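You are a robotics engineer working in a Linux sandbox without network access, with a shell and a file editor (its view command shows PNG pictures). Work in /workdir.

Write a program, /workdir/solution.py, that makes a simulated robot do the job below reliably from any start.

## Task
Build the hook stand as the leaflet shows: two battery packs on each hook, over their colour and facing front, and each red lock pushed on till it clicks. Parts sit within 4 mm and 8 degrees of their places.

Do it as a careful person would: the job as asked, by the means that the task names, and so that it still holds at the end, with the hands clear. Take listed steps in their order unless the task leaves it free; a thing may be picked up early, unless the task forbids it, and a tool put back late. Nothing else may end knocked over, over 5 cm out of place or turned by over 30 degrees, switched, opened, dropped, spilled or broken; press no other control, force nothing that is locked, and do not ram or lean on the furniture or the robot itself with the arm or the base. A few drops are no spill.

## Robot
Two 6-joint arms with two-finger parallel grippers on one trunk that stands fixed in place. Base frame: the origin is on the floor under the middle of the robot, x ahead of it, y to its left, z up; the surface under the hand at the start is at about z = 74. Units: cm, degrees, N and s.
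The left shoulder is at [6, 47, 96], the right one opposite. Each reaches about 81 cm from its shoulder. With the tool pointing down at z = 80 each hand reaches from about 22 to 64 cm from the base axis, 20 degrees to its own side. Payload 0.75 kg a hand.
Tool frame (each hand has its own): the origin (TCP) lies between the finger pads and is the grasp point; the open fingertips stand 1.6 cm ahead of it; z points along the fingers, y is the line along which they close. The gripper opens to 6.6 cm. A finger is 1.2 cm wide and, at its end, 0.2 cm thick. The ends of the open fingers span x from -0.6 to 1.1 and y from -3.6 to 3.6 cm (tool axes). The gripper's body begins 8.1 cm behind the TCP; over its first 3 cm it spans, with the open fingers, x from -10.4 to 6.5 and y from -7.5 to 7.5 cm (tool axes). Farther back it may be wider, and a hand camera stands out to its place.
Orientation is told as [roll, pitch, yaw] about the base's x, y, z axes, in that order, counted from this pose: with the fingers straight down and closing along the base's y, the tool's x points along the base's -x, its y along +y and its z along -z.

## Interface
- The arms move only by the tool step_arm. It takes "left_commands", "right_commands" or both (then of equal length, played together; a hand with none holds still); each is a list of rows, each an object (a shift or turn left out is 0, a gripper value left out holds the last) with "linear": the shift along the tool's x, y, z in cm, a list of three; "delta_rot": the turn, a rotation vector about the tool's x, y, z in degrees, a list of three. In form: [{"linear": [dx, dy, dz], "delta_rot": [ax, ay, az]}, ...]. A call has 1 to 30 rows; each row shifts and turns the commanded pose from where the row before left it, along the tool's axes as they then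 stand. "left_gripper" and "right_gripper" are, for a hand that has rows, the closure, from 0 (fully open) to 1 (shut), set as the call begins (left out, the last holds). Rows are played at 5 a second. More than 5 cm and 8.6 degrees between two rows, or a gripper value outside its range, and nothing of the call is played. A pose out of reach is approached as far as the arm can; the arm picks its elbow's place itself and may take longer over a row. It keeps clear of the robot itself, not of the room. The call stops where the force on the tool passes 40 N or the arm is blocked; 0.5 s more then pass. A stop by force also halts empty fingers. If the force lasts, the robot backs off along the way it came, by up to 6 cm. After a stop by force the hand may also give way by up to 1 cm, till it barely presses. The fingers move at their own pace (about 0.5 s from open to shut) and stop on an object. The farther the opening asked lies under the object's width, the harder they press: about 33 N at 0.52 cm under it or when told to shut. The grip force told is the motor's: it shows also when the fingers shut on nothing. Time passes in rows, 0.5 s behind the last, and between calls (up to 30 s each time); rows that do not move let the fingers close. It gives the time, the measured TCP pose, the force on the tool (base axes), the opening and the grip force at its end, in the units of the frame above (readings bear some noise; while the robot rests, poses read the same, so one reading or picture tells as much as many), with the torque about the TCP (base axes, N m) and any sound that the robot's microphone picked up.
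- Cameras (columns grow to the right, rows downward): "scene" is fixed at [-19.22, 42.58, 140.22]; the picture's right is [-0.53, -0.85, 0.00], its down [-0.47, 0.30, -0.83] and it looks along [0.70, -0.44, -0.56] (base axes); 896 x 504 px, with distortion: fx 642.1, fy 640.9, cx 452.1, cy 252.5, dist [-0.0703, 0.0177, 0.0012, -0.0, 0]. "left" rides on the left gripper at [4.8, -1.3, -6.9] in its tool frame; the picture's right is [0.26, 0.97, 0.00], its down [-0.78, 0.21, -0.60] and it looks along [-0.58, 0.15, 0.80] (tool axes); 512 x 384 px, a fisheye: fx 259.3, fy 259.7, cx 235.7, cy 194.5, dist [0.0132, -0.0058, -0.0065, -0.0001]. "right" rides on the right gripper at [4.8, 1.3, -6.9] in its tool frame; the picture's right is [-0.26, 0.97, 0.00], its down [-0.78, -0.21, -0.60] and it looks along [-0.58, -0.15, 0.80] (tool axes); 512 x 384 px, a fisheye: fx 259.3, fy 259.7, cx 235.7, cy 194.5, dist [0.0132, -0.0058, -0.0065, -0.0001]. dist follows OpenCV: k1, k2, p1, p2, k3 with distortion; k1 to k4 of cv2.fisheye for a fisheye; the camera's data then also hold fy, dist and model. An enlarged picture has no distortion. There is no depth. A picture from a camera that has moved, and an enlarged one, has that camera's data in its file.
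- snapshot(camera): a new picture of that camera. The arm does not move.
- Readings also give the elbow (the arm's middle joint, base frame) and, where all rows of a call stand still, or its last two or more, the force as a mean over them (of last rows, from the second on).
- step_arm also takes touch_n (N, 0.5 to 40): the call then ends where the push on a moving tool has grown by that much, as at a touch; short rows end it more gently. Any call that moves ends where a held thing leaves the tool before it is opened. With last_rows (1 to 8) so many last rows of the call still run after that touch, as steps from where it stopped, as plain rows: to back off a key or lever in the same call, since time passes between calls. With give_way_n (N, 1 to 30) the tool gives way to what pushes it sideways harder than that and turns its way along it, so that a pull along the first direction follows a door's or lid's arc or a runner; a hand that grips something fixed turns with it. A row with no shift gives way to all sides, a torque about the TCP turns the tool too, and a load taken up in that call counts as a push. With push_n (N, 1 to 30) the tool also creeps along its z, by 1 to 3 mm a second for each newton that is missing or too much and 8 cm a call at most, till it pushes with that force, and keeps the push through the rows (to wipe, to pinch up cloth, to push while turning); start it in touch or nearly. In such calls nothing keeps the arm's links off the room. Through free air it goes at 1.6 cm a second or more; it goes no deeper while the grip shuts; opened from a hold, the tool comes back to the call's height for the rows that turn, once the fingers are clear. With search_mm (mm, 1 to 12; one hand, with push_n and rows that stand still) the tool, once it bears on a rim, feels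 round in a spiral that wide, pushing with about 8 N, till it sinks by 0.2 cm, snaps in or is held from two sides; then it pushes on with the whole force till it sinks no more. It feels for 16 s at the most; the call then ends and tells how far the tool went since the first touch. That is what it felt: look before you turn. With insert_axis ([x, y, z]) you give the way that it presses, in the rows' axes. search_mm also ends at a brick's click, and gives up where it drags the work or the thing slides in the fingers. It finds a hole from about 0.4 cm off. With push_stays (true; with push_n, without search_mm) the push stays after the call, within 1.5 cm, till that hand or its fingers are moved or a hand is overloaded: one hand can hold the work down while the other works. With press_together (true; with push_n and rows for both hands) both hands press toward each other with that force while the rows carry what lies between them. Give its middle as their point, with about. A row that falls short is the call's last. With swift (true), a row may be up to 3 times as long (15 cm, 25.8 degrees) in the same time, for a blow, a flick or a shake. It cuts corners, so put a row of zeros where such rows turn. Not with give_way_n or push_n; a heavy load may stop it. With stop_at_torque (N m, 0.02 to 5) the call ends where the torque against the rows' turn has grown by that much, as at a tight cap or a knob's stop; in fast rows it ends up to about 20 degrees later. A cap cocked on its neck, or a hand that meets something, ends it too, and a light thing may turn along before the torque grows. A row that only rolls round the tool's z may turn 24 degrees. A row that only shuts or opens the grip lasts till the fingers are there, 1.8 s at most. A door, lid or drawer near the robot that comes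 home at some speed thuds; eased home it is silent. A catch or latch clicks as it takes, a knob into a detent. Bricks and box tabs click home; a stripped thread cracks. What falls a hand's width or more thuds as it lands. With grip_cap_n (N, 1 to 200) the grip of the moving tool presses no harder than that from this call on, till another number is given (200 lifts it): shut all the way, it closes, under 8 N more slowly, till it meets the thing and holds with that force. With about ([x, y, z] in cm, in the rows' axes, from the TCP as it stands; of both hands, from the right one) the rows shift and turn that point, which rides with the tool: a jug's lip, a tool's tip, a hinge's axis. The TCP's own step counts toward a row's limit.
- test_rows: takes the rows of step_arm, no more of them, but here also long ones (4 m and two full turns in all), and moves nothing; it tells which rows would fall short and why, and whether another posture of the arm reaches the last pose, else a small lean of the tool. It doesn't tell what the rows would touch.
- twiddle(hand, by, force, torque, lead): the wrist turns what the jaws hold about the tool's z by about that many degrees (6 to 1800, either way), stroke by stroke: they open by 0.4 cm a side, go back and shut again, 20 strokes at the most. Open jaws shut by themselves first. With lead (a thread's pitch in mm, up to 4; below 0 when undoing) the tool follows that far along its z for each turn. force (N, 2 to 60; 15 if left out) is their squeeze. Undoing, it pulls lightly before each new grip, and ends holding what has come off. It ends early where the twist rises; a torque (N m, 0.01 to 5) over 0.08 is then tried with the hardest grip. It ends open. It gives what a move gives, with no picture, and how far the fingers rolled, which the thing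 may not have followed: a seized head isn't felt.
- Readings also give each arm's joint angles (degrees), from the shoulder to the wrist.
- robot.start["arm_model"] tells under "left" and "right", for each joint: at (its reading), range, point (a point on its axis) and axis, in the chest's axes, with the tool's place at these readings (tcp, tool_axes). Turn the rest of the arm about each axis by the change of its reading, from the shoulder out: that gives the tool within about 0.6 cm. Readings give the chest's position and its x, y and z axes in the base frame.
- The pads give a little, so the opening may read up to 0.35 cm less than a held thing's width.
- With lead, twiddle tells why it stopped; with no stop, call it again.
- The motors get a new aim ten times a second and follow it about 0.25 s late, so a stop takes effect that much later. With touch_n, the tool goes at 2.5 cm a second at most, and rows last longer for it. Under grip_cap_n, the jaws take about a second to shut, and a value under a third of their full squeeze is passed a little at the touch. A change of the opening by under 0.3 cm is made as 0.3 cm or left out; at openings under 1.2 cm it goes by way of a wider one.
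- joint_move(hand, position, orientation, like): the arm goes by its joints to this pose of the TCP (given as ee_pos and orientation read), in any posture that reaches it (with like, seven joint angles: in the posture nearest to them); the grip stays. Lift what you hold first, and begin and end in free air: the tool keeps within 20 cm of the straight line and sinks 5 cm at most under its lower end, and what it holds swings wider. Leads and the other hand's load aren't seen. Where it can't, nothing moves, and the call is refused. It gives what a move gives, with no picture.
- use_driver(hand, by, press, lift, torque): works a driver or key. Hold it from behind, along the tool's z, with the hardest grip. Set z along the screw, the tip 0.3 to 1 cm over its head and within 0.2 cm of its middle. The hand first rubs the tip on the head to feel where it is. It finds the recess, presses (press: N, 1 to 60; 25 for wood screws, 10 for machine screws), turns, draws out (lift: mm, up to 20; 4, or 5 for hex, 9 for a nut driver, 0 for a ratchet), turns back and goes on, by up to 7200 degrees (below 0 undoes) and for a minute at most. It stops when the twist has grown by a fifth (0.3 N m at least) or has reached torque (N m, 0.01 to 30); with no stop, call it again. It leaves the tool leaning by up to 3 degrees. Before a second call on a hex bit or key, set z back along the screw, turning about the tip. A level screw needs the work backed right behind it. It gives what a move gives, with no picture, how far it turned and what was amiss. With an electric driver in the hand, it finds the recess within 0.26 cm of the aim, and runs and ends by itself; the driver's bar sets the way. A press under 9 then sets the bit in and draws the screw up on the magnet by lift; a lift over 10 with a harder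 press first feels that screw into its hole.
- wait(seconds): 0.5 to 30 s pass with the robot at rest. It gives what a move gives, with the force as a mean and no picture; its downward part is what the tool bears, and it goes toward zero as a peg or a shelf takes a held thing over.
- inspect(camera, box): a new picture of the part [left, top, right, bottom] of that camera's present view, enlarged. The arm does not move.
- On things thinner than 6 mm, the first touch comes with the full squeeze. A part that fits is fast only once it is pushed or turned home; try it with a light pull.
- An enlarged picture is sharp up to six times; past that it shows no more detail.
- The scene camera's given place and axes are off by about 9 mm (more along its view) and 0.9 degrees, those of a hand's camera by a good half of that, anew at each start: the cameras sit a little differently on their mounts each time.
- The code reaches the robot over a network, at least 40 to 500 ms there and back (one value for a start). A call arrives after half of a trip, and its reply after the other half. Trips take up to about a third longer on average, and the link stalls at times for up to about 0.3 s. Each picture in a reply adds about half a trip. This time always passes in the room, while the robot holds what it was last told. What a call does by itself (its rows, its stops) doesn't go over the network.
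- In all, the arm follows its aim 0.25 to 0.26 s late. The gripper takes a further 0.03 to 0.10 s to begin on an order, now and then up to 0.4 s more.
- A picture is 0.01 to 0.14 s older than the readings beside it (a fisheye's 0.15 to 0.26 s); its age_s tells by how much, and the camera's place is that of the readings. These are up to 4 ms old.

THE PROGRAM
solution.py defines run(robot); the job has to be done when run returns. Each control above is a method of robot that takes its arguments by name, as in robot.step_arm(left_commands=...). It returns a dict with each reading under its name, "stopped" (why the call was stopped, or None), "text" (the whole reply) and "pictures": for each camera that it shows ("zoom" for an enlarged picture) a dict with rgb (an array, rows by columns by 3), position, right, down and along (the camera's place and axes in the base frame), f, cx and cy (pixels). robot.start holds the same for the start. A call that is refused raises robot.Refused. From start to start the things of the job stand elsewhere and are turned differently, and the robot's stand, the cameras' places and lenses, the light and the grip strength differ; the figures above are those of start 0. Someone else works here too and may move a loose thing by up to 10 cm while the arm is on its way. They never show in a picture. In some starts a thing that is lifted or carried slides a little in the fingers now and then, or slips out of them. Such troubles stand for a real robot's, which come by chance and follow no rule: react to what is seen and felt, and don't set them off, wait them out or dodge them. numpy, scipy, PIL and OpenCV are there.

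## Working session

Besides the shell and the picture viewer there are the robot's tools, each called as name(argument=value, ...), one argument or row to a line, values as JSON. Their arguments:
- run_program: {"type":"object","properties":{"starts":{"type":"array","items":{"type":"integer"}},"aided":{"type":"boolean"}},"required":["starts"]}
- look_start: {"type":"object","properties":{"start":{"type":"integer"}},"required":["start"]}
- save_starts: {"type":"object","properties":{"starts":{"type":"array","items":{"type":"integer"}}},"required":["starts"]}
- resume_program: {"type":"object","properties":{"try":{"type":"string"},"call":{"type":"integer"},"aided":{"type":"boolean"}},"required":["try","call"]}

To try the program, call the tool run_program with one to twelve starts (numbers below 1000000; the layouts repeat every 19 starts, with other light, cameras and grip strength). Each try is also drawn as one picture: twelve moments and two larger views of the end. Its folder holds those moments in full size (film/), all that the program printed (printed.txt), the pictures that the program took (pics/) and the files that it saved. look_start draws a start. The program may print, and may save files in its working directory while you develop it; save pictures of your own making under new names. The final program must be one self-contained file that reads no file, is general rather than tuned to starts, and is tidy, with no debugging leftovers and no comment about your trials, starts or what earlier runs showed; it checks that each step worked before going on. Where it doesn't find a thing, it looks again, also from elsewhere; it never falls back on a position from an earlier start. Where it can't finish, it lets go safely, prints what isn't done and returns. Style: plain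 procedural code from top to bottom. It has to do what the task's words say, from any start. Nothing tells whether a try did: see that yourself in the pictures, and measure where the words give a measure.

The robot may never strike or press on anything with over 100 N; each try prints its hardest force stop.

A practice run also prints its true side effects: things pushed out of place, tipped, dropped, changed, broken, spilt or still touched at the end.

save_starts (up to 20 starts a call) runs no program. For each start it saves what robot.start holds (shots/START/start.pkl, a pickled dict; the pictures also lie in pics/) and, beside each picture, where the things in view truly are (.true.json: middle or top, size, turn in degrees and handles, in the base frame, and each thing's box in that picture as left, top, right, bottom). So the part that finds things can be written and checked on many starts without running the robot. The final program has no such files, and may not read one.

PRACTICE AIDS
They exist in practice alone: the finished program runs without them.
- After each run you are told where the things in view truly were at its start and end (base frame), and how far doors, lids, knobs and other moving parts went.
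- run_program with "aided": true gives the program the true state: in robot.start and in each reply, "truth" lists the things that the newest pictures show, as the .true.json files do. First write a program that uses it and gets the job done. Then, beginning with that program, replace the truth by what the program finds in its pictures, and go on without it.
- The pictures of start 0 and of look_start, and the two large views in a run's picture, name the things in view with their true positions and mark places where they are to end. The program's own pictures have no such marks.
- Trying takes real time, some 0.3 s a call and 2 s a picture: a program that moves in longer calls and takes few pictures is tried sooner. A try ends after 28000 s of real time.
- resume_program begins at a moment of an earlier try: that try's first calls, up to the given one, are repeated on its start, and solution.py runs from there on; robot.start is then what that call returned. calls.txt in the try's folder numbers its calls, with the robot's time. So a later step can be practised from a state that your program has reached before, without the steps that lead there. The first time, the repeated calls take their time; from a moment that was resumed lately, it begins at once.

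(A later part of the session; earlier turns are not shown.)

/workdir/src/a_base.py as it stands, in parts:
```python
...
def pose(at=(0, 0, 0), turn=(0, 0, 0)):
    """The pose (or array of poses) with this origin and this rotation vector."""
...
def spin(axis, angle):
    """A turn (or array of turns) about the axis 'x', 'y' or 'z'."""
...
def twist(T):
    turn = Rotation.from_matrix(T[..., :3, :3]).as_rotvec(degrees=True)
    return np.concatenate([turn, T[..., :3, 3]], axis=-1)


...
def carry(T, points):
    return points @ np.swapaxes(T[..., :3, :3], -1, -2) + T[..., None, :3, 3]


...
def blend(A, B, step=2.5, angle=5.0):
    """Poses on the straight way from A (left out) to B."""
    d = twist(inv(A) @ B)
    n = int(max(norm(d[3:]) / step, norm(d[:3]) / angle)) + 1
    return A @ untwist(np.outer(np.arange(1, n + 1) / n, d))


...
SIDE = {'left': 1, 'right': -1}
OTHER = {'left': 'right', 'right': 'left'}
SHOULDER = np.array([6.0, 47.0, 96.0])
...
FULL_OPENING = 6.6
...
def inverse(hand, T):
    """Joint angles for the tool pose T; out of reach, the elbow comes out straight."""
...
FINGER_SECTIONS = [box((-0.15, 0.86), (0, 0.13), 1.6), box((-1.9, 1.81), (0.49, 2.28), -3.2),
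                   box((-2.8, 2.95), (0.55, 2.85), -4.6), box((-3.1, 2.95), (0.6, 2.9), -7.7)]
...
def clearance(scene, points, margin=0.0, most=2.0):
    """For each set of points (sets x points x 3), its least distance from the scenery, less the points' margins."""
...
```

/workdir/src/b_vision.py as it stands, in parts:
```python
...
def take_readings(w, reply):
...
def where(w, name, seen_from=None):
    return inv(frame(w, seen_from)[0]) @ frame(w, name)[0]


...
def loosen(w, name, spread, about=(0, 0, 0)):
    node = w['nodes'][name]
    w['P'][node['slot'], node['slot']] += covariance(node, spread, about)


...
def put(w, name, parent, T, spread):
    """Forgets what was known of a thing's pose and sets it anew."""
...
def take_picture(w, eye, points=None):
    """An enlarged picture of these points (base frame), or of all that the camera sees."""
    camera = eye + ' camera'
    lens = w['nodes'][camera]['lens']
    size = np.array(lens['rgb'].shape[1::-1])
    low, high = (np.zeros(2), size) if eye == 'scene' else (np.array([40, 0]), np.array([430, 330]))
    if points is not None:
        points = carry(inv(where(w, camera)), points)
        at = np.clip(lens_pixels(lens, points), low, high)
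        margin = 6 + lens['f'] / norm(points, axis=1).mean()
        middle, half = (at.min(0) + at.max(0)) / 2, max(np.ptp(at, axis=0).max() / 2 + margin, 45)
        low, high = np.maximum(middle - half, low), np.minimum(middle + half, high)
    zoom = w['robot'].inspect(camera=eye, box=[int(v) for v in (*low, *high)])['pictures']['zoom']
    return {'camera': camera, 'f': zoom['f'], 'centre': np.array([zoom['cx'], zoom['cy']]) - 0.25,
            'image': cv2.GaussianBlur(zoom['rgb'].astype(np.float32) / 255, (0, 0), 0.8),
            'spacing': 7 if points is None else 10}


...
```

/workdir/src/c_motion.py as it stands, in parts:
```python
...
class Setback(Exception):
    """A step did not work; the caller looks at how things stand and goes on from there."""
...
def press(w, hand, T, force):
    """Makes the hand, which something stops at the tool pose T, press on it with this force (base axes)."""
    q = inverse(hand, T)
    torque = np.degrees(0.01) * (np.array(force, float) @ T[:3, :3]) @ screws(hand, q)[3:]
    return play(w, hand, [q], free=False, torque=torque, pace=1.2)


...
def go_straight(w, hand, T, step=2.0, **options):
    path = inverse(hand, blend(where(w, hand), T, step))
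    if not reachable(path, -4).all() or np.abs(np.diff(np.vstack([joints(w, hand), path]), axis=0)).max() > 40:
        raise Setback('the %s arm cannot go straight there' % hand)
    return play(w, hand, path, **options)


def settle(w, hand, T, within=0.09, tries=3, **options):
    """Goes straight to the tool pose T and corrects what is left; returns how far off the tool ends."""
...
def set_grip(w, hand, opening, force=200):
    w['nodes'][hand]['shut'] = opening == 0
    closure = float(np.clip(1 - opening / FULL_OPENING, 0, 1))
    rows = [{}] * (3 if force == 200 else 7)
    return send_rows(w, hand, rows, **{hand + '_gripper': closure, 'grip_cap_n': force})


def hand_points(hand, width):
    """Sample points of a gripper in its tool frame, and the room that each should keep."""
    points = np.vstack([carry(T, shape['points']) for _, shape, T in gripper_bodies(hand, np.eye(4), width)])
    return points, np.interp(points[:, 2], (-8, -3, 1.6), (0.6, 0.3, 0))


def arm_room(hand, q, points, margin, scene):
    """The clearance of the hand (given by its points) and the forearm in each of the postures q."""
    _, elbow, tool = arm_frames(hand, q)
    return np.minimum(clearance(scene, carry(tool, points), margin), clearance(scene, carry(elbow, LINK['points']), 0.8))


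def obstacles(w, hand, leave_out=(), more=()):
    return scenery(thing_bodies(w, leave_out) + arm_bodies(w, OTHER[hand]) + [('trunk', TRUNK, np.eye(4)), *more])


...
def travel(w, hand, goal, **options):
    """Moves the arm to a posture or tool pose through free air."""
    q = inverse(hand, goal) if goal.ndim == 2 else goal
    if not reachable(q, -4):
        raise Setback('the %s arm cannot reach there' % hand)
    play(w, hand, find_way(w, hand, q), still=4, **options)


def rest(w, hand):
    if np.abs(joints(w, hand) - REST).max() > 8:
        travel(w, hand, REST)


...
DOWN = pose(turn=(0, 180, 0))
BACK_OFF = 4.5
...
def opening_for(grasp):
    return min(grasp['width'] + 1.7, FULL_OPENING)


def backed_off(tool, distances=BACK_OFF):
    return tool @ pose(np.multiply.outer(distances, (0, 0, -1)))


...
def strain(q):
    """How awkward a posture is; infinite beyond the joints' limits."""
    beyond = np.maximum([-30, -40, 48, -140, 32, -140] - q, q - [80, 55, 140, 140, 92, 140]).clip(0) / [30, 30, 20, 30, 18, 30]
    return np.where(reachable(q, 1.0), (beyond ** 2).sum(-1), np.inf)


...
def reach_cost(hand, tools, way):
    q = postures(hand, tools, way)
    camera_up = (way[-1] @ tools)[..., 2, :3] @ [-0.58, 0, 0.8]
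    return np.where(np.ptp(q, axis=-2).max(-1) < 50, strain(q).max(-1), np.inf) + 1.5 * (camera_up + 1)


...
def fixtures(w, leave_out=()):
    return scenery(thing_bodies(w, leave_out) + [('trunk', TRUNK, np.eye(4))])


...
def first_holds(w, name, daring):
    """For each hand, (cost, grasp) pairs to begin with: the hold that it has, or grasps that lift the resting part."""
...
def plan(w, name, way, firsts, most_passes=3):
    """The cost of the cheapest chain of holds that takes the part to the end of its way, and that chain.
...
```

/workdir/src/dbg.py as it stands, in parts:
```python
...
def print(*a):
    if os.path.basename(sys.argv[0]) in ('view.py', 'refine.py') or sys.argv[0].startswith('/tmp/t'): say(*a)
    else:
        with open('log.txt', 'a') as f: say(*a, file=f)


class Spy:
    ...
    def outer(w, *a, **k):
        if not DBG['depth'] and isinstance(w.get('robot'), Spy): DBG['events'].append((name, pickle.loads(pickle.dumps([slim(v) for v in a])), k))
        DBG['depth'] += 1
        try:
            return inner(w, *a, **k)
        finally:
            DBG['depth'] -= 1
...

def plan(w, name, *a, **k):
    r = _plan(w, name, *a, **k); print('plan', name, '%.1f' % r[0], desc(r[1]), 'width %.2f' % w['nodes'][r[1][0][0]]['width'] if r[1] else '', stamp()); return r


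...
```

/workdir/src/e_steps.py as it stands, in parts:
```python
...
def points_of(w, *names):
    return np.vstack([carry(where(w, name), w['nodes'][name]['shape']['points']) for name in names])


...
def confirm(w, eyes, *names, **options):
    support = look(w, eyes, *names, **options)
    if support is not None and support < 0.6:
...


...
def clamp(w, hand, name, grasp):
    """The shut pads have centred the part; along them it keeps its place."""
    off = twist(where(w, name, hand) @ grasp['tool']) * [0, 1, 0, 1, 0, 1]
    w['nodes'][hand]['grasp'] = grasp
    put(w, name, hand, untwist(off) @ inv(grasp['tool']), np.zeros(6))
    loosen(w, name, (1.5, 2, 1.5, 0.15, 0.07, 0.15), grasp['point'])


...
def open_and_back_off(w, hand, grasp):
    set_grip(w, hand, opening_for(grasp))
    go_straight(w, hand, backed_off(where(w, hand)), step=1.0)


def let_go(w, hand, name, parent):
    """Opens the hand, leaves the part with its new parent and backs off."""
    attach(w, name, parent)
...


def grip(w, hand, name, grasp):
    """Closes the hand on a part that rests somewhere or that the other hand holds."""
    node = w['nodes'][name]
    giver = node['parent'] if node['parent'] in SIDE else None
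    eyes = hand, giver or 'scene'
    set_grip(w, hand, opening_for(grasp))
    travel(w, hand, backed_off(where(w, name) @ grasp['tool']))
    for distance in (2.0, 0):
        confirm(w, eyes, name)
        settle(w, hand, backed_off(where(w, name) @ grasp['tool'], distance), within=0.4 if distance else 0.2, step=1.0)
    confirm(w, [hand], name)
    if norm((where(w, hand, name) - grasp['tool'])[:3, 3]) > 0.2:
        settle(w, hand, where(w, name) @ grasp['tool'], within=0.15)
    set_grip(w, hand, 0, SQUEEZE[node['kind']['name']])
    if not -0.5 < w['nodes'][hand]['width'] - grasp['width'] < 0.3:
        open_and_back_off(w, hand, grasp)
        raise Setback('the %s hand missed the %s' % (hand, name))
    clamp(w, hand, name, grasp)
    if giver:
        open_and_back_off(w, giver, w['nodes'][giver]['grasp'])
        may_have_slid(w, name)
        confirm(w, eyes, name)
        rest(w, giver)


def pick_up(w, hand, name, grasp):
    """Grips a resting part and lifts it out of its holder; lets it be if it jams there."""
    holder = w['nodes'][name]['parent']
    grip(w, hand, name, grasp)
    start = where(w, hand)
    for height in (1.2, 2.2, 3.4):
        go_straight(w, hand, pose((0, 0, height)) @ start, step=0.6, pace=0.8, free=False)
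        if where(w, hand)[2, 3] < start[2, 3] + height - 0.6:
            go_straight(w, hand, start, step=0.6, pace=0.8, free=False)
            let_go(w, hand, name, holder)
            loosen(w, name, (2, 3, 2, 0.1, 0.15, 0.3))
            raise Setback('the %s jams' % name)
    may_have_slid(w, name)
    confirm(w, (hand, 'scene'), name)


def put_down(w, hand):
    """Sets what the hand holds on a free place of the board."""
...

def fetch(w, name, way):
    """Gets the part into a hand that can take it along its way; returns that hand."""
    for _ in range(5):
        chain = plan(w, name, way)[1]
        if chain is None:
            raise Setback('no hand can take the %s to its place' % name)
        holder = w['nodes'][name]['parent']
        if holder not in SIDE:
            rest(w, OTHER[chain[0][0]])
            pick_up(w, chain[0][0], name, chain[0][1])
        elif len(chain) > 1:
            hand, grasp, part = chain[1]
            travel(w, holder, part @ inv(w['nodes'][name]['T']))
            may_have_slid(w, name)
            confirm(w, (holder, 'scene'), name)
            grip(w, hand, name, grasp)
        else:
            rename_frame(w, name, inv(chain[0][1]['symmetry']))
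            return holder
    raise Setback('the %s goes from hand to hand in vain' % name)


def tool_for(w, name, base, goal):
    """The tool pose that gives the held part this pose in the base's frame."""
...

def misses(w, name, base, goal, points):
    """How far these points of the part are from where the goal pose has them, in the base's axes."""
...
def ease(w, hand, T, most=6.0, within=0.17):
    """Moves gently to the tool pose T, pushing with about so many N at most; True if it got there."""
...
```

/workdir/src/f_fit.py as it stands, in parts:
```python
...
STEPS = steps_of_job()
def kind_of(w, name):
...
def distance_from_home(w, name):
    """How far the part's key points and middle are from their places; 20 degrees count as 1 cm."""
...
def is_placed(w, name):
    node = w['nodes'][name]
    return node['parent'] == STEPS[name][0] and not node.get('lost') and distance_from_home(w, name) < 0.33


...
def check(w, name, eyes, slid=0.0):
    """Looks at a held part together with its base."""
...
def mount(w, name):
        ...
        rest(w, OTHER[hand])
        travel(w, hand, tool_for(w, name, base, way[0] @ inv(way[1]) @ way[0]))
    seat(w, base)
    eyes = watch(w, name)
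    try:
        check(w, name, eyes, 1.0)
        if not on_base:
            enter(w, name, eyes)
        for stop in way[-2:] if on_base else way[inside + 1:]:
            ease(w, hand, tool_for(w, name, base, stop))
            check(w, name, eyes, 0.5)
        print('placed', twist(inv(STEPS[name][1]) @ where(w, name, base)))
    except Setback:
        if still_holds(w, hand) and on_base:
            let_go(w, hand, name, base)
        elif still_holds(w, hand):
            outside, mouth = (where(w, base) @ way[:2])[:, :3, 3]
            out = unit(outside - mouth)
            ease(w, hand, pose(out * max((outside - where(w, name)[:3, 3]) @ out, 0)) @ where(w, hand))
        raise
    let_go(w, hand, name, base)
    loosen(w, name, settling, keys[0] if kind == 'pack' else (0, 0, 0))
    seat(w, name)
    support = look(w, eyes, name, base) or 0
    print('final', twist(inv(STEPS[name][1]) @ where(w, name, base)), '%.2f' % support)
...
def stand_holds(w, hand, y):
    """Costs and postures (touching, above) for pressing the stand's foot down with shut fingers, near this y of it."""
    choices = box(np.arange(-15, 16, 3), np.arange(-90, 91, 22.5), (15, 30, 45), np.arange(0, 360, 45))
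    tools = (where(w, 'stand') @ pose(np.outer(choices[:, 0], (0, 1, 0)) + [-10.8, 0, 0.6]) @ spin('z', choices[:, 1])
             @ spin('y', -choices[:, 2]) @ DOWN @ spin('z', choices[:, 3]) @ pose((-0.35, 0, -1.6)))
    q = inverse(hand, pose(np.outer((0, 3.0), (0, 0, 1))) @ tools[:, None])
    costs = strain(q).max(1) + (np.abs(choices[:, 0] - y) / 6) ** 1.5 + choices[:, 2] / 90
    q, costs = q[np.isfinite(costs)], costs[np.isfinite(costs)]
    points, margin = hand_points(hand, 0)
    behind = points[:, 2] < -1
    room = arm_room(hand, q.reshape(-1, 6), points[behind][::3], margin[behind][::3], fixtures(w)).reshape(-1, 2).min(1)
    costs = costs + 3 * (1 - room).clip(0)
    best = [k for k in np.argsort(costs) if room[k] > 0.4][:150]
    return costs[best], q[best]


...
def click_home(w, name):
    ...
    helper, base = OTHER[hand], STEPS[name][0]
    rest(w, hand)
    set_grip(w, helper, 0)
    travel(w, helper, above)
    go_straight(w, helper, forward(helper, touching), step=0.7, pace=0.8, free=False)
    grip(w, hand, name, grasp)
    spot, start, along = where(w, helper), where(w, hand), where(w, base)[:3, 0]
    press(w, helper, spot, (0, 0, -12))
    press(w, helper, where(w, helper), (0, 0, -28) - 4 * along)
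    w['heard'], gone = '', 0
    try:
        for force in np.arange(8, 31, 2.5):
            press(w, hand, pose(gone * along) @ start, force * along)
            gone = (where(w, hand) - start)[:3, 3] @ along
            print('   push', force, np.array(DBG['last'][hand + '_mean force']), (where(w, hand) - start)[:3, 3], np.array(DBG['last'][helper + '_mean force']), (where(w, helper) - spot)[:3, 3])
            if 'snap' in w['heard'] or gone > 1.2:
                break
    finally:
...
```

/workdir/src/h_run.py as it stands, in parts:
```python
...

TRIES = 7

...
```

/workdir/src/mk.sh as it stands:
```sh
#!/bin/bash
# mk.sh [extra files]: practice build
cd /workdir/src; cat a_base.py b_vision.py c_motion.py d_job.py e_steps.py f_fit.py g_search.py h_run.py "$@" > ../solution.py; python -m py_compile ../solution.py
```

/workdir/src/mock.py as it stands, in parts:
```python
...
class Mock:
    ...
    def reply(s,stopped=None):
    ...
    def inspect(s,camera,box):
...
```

```bash
cd /workdir/src; python - <<'E'
def sub(f,*pairs):
    s=open(f).read()
    for a,b in zip(pairs[::2],pairs[1::2]):
        assert s.count(a)==1,(f,a,s.count(a)); s=s.replace(a,b)
    open(f,'w').write(s)
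sub('c_motion.py',
'''    camera_up = (way[-1] @ tools)[..., 2, :3] @ [-0.58, 0, 0.8]
    return np.where(np.ptp(q, axis=-2).max(-1) < 50, strain(q).max(-1), np.inf) + 1.5 * (camera_up + 1)
''','''    last = way[-1] @ tools
    camera_up, fingers_stacked = last[..., 2, :3] @ [-0.58, 0, 0.8], last[..., 2, 1] ** 2
    stretch = (norm(last[..., :2, 3] - SHOULDER[:2] * [1, SIDE[hand]], axis=-1) - 67).clip(0) / 5
    awkward = np.where(np.ptp(q, axis=-2).max(-1) < 50, strain(q).max(-1), np.inf)
    return awkward + 1.5 * (camera_up + 1) + fingers_stacked + stretch ** 2
''')
sub('b_vision.py',
"""    zoom = w['robot'].inspect(camera=eye, box=[int(v) for v in (*low, *high)])['pictures']['zoom']
""","""    reply = w['robot'].inspect(camera=eye, box=[int(v) for v in (*low, *high)])
    zoom = reply['pictures']['zoom']
    if 'left_ee_pos' in reply:
        take_readings(w, reply)
""")
sub('e_steps.py',
"""    off = twist(where(w, name, hand) @ grasp['tool']) * [0, 1, 0, 1, 0, 1]""",
"""    off = twist(where(w, name, hand) @ grasp.get('approach', grasp['tool'])) * [0, 1, 0, 1, 0, 1]""",
"""    loosen(w, name, (1.5, 2, 1.5, 0.15, 0.07, 0.15), grasp['point'])""",
"""    loosen(w, name, np.array([1.5, 2, 1.5, 0.15, 0.07, 0.15]) * (2 if 'approach' in grasp else 1), grasp['point'])""",
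'''    set_grip(w, hand, opening_for(grasp))
    go_straight(w, hand, backed_off(where(w, hand)), step=1.0)
''','''    """Opens the hand, wider than it came if there is room for that, and draws it back."""
    scene, q = obstacles(w, hand), inverse(hand, backed_off(where(w, hand), np.array([0, 2, BACK_OFF])))
    openings = np.minimum(opening_for(grasp) + np.array([0, 0.8, 1.6]), FULL_OPENING)
    rooms = [arm_room(hand, q, *hand_points(hand, opening), scene).min() for opening in openings]
    set_grip(w, hand, openings[np.argmax(np.array(rooms) + 0.1 * openings)])
    go_straight(w, hand, backed_off(where(w, hand)), step=1.0)
''',
'''    eyes = hand, giver or 'scene'
    set_grip(w, hand, opening_for(grasp))
    travel(w, hand, backed_off(where(w, name) @ grasp['tool']))
''','''    eyes, tool = (hand, giver or 'scene'), grasp.get('approach', grasp['tool'])
    set_grip(w, hand, opening_for(grasp))
    travel(w, hand, backed_off(where(w, name) @ tool))
''',
"backed_off(where(w, name) @ grasp['tool'], distance)","backed_off(where(w, name) @ tool, distance)",
"""    if norm((where(w, hand, name) - grasp['tool'])[:3, 3]) > 0.2:
        settle(w, hand, where(w, name) @ grasp['tool'], within=0.15)""","""    if norm((where(w, hand, name) - tool)[:3, 3]) > 0.2:
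        settle(w, hand, where(w, name) @ tool, within=0.15)""",
"""- grasp['width'] < 0.3:""","""- grasp['width'] < (0.9 if 'approach' in grasp else 0.3):""",
'''def fetch(w, name, way):''','''def rake(w, name, count=3000):
    """Sets shut fingertips down behind a part and draws it some way toward the open front of the board."""
    points, random = points_of(w, name), np.random.default_rng(0)
    ground, around, everything = points[:, 2].min(), fixtures(w, [name]), fixtures(w)
    body = points[points[:, 2] > ground + 0.6]
    turn, length = random.normal(0, 50, count), random.uniform(2.5, 7, count)
    along = -(where(w, 'kit') @ spin('z', turn))[:, :3, 0]
    anchors = (body.mean(0) + random.choice(body, count)) / 2
    offsets = body - anchors[:, None]
    ahead = np.einsum('npk,nk->np', offsets, along)
    in_lane = (offsets[..., :2] ** 2).sum(2) - ahead ** 2 < 1
    gap = random.uniform(0.8, 4, count)
    tips = anchors + along * ((ahead * in_lane).min(1) - gap)[:, None]
    lean = spin('z', random.uniform(-100, 100, count)) @ spin('y', -random.uniform(0, 60, count))
    tools = pose(tips) @ lean @ DOWN @ spin('z', random.uniform(0, 360, count)) @ pose((-0.35, 0, -1.6))
    tools[:, 2, 3] += ground + 0.3 - carry(tools, FINGER_SECTIONS[0])[..., 2].min(1)
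    strokes = along * (gap + length)[:, None]
    ways = pose(strokes[:, None] * np.c_[[0, 0, 0.5, 1, 1]] + np.outer((3, 0, 0, 0, 3), (0, 0, 1))) @ tools[:, None]
    costs = np.array([strain(inverse(hand, ways)).max(1) for hand in SIDE]) + (turn / 50) ** 2 + 0.4 * (gap - length)
    for k in np.argsort(costs, axis=None)[:np.isfinite(costs).sum()]:
        hand, k = list(SIDE)[k // count], k % count
        q, fist = inverse(hand, ways[k]), hand_points(hand, 0)
        swept = points + np.outer(np.arange(0.5, length[k]), along[k])[:, None] + [0, 0, 0.3]
        if (arm_room(hand, q[:2], *fist, everything).min() > 0.1 and arm_room(hand, q[2:], *fist, around).min() > 0.1
                and clearance(around, swept).min() > 0):
            break
    else:
        raise Setback('no hand can get at the %s' % name)
    rest(w, OTHER[hand])
    set_grip(w, hand, 0)
    travel(w, hand, q[0])
    confirm(w, (hand, 'scene'), name)
    settle(w, hand, ways[k, 1], within=0.15, step=1.0)
    for T in blend(ways[k, 1], ways[k, 3], 1.5):
        go_straight(w, hand, T, step=0.5, pace=0.6)
        if norm((where(w, hand) - T)[:3, 3]) > 1.0:
            break
    go_straight(w, hand, pose((0, 0, 3) - 0.5 * along[k]) @ where(w, hand), step=1.0)
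    put(w, name, 'kit', inv(where(w, 'kit')) @ pose(length[k] * along[k]) @ where(w, name), np.ones(6))


def fetch(w, name, way):''',
'''        chain = plan(w, name, way)[1]
        if chain is None:
            raise Setback('no hand can take the %s to its place' % name)
        holder = w['nodes'][name]['parent']
''','''        holder = w['nodes'][name]['parent']
        cost, chain = plan(w, name, way, first_holds(w, name, False))
        if cost > 12 and holder not in SIDE:
            chain = min((cost, chain), plan(w, name, way, first_holds(w, name, True)), key=lambda entry: entry[0])[1]
        if chain is None:
            if holder in SIDE:
                put_down(w, holder)
            else:
                rake(w, name)
            raise Setback('no hand can take the %s to its place' % name)
''')
sub('f_fit.py',
"""    return node['parent'] == STEPS[name][0] and not node.get('lost') and distance_from_home(w, name) < 0.33""",
"""    allowed = 0.6 if kind_of(w, name) == 'lock' and not node.get('clicked') else 0.33
    return node['parent'] == STEPS[name][0] and not node.get('lost') and distance_from_home(w, name) < allowed""",
'''        for stop in way[-2:] if on_base else way[inside + 1:]:
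            ease(w, hand, tool_for(w, name, base, stop))
            check(w, name, eyes, 0.5)
        print('placed', twist(inv(STEPS[name][1]) @ where(w, name, base)))
''','''        for stop in way[-2:-1] if on_base else way[inside + 1:-1]:
            ease(w, hand, tool_for(w, name, base, stop))
            check(w, name, eyes, 0.5)
        for _ in range(3):
            ease(w, hand, tool_for(w, name, base, way[-1]))
            check(w, name, eyes, 0.5)
            print('placed', twist(inv(STEPS[name][1]) @ where(w, name, base)))
            off = np.abs(misses(w, name, base, way[-1], keys)).max()
            if off < 0.25:
                break
        if off > 0.5:
            raise Setback('the %s does not go home' % name)
''',
'''        raise
    let_go(w, hand, name, base)
''','''        raise
    press(w, hand, where(w, hand), (0, 0, 0))
    let_go(w, hand, name, base)
''',
"+ [-10.8, 0, 0.6])","+ [-10.0, 0, 0.6])",
"""    press(w, helper, where(w, helper), (0, 0, -28) - 4 * along)
""","""    press(w, helper, pose((spot - where(w, helper))[:3, 3] * [1, 1, -1]) @ spot, (0, 0, -28))
""")
sub('h_run.py',"TRIES = 7","TRIES = 10")
E
sed -i "s/def plan(w, name, \*a, \*\*k):/def plan(w, name, *a, **k):/; s/'width %.2f' % w\['nodes'\]\[r\[1\]\[0\]\[0\]\]\['width'\] if r\[1\] else ''/'width %.2f%s' % (w['nodes'][r[1][0][0]]['width'], ' DARING %.1f' % r[1][0][1]['risk'] if 'risk' in r[1][0][1] else '') if r[1] else ''/" dbg.py
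./mk.sh dbg.py; cd /workdir; export OMP_NUM_THREADS=1;  M=9 python /tmp/t2.py bar,hook,pack,lock 9 8 18 3 1 14 15 > /tmp/o0 2>&1 & M=9 python /tmp/t2.py bar,hook,pack,lock 0 2 4 5 7 10 11 > /tmp/o1 2>&1; wait; cat /tmp/o0 /tmp/o1 | sed 's/  */ /g' | cut -c1-210
```

```text
layout 9 (30.8, 0)
layout 8 (40.8, -10)
layout 18 (45.8, 5)
 hook 1 0.7s cost 11.1 r pt[-7.4,0,-1.4] z[0.6,0.6,-0.6] y[0,0.7,0.7] > l pt[-2.6,0,-1.5] z[0.4,-0.8,-0.3] y[0,0.4,0.9] @[46,7,88]
 hook 2 0.6s cost 9.8 r pt[-7.4,0,-1.4] z[0.6,0.6,-0.6] y[0,0.7,0.7]
 lock 1 6.9s cost 10.2 r pt[0,0,0] z[0,0,-1] y[1,0,0] > l pt[-0.1,0,0] z[0.6,0,0.8] y[0,1,0] @[42,-7,86]
layout 3 (40.8, -5)
layout 1 (35.8, 10)
 lock 1 9.3s cost 10.0 r pt[0,0,0] z[0,0,-1] y[1,0,0] > l pt[-0.1,0,0] z[-0.2,0,1] y[0,1,0] @[32,-2,86]
layout 14 (30.8, -10)
layout 15 (30.8, 5)
layout 0 (35.8, -5)
layout 2 (40.8, 0)
layout 4 (35.8, 0)
layout 5 (40.8, 5)
 hook 1 10.0s cost 12.9 r pt[-7.4,0,-1.4] z[0.7,0.3,-0.6] y[0,0.9,0.4] > l pt[-2.6,0,-1.5] z[0.2,-0.7,-0.7] y[0,0.7,0.7] @[42,5,85]
 lock 1 8.8s cost 10.2 r pt[0,0,0] z[0,0,-1] y[1,0,0] > l pt[-0.1,0,0] z[-0.2,0,1] y[0,1,0] @[37,-7,86]
layout 7 (35.8, 5)
 hook 1 0.9s cost 9.8 r pt[-7.4,0,-1.4] z[0.6,0.6,-0.6] y[0,0.7,0.7]
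layout 10 (40.8, 10)
 hook 1 9.9s cost 12.7 r pt[-7.4,0,-1.4] z[0.7,0.3,-0.6] y[0,0.9,0.4] > l pt[-2.6,0,-1.5] z[0.2,-0.7,-0.7] y[0,0.7,0.7] @[42,-2,85]
 hook 2 21.2s cost 16.1 r pt[-7.4,0,-1.4] z[0.4,0,-0.9] y[0,1,0] > l pt[-4.2,0,-1.5] z[-0.4,-0.8,-0.3] y[0,0.4,0.9] @[38,13,91] > r pt[-7.4,0,-1.4] z[0.4,0,0.9] y[0,1,0] @[41,3,86] > l pt[-2.6,0,-1.5] z[0.4,0,-
 lock 1 7.1s cost 10.1 r pt[0,0,0] z[0,0,-1] y[1,0,0] > l pt[-0.1,0,0] z[-0.2,0,1] y[0,1,0] @[37,-2,86]
layout 11 (30.8, -5)
```

```bash
cd /workdir; ls; wc -l src/*.py; cat src/mk.sh
```

```text
__pycache__
dev
mont.py
pics
runs
shots
solution.py
src
start0
   318 src/a_base.py
   373 src/b_vision.py
   436 src/c_motion.py
     6 src/crop.py
    95 src/d_job.py
   155 src/dbg.py
   255 src/e_steps.py
    28 src/errs.py
   240 src/f_fit.py
   235 src/g_search.py
   124 src/h_run.py
   100 src/mock.py
    49 src/refine.py
    21 src/slides.py
    36 src/view.py
     9 src/x_a.py
    29 src/x_b.py
    23 src/x_c.py
    14 src/x_d.py
    49 src/x_e.py
    40 src/x_f.py
  2635 total
#!/bin/bash
# mk.sh [extra files]: practice build
cd /workdir/src; cat a_base.py b_vision.py c_motion.py d_job.py e_steps.py f_fit.py g_search.py h_run.py "$@" > ../solution.py; python -m py_compile ../solution.py
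```

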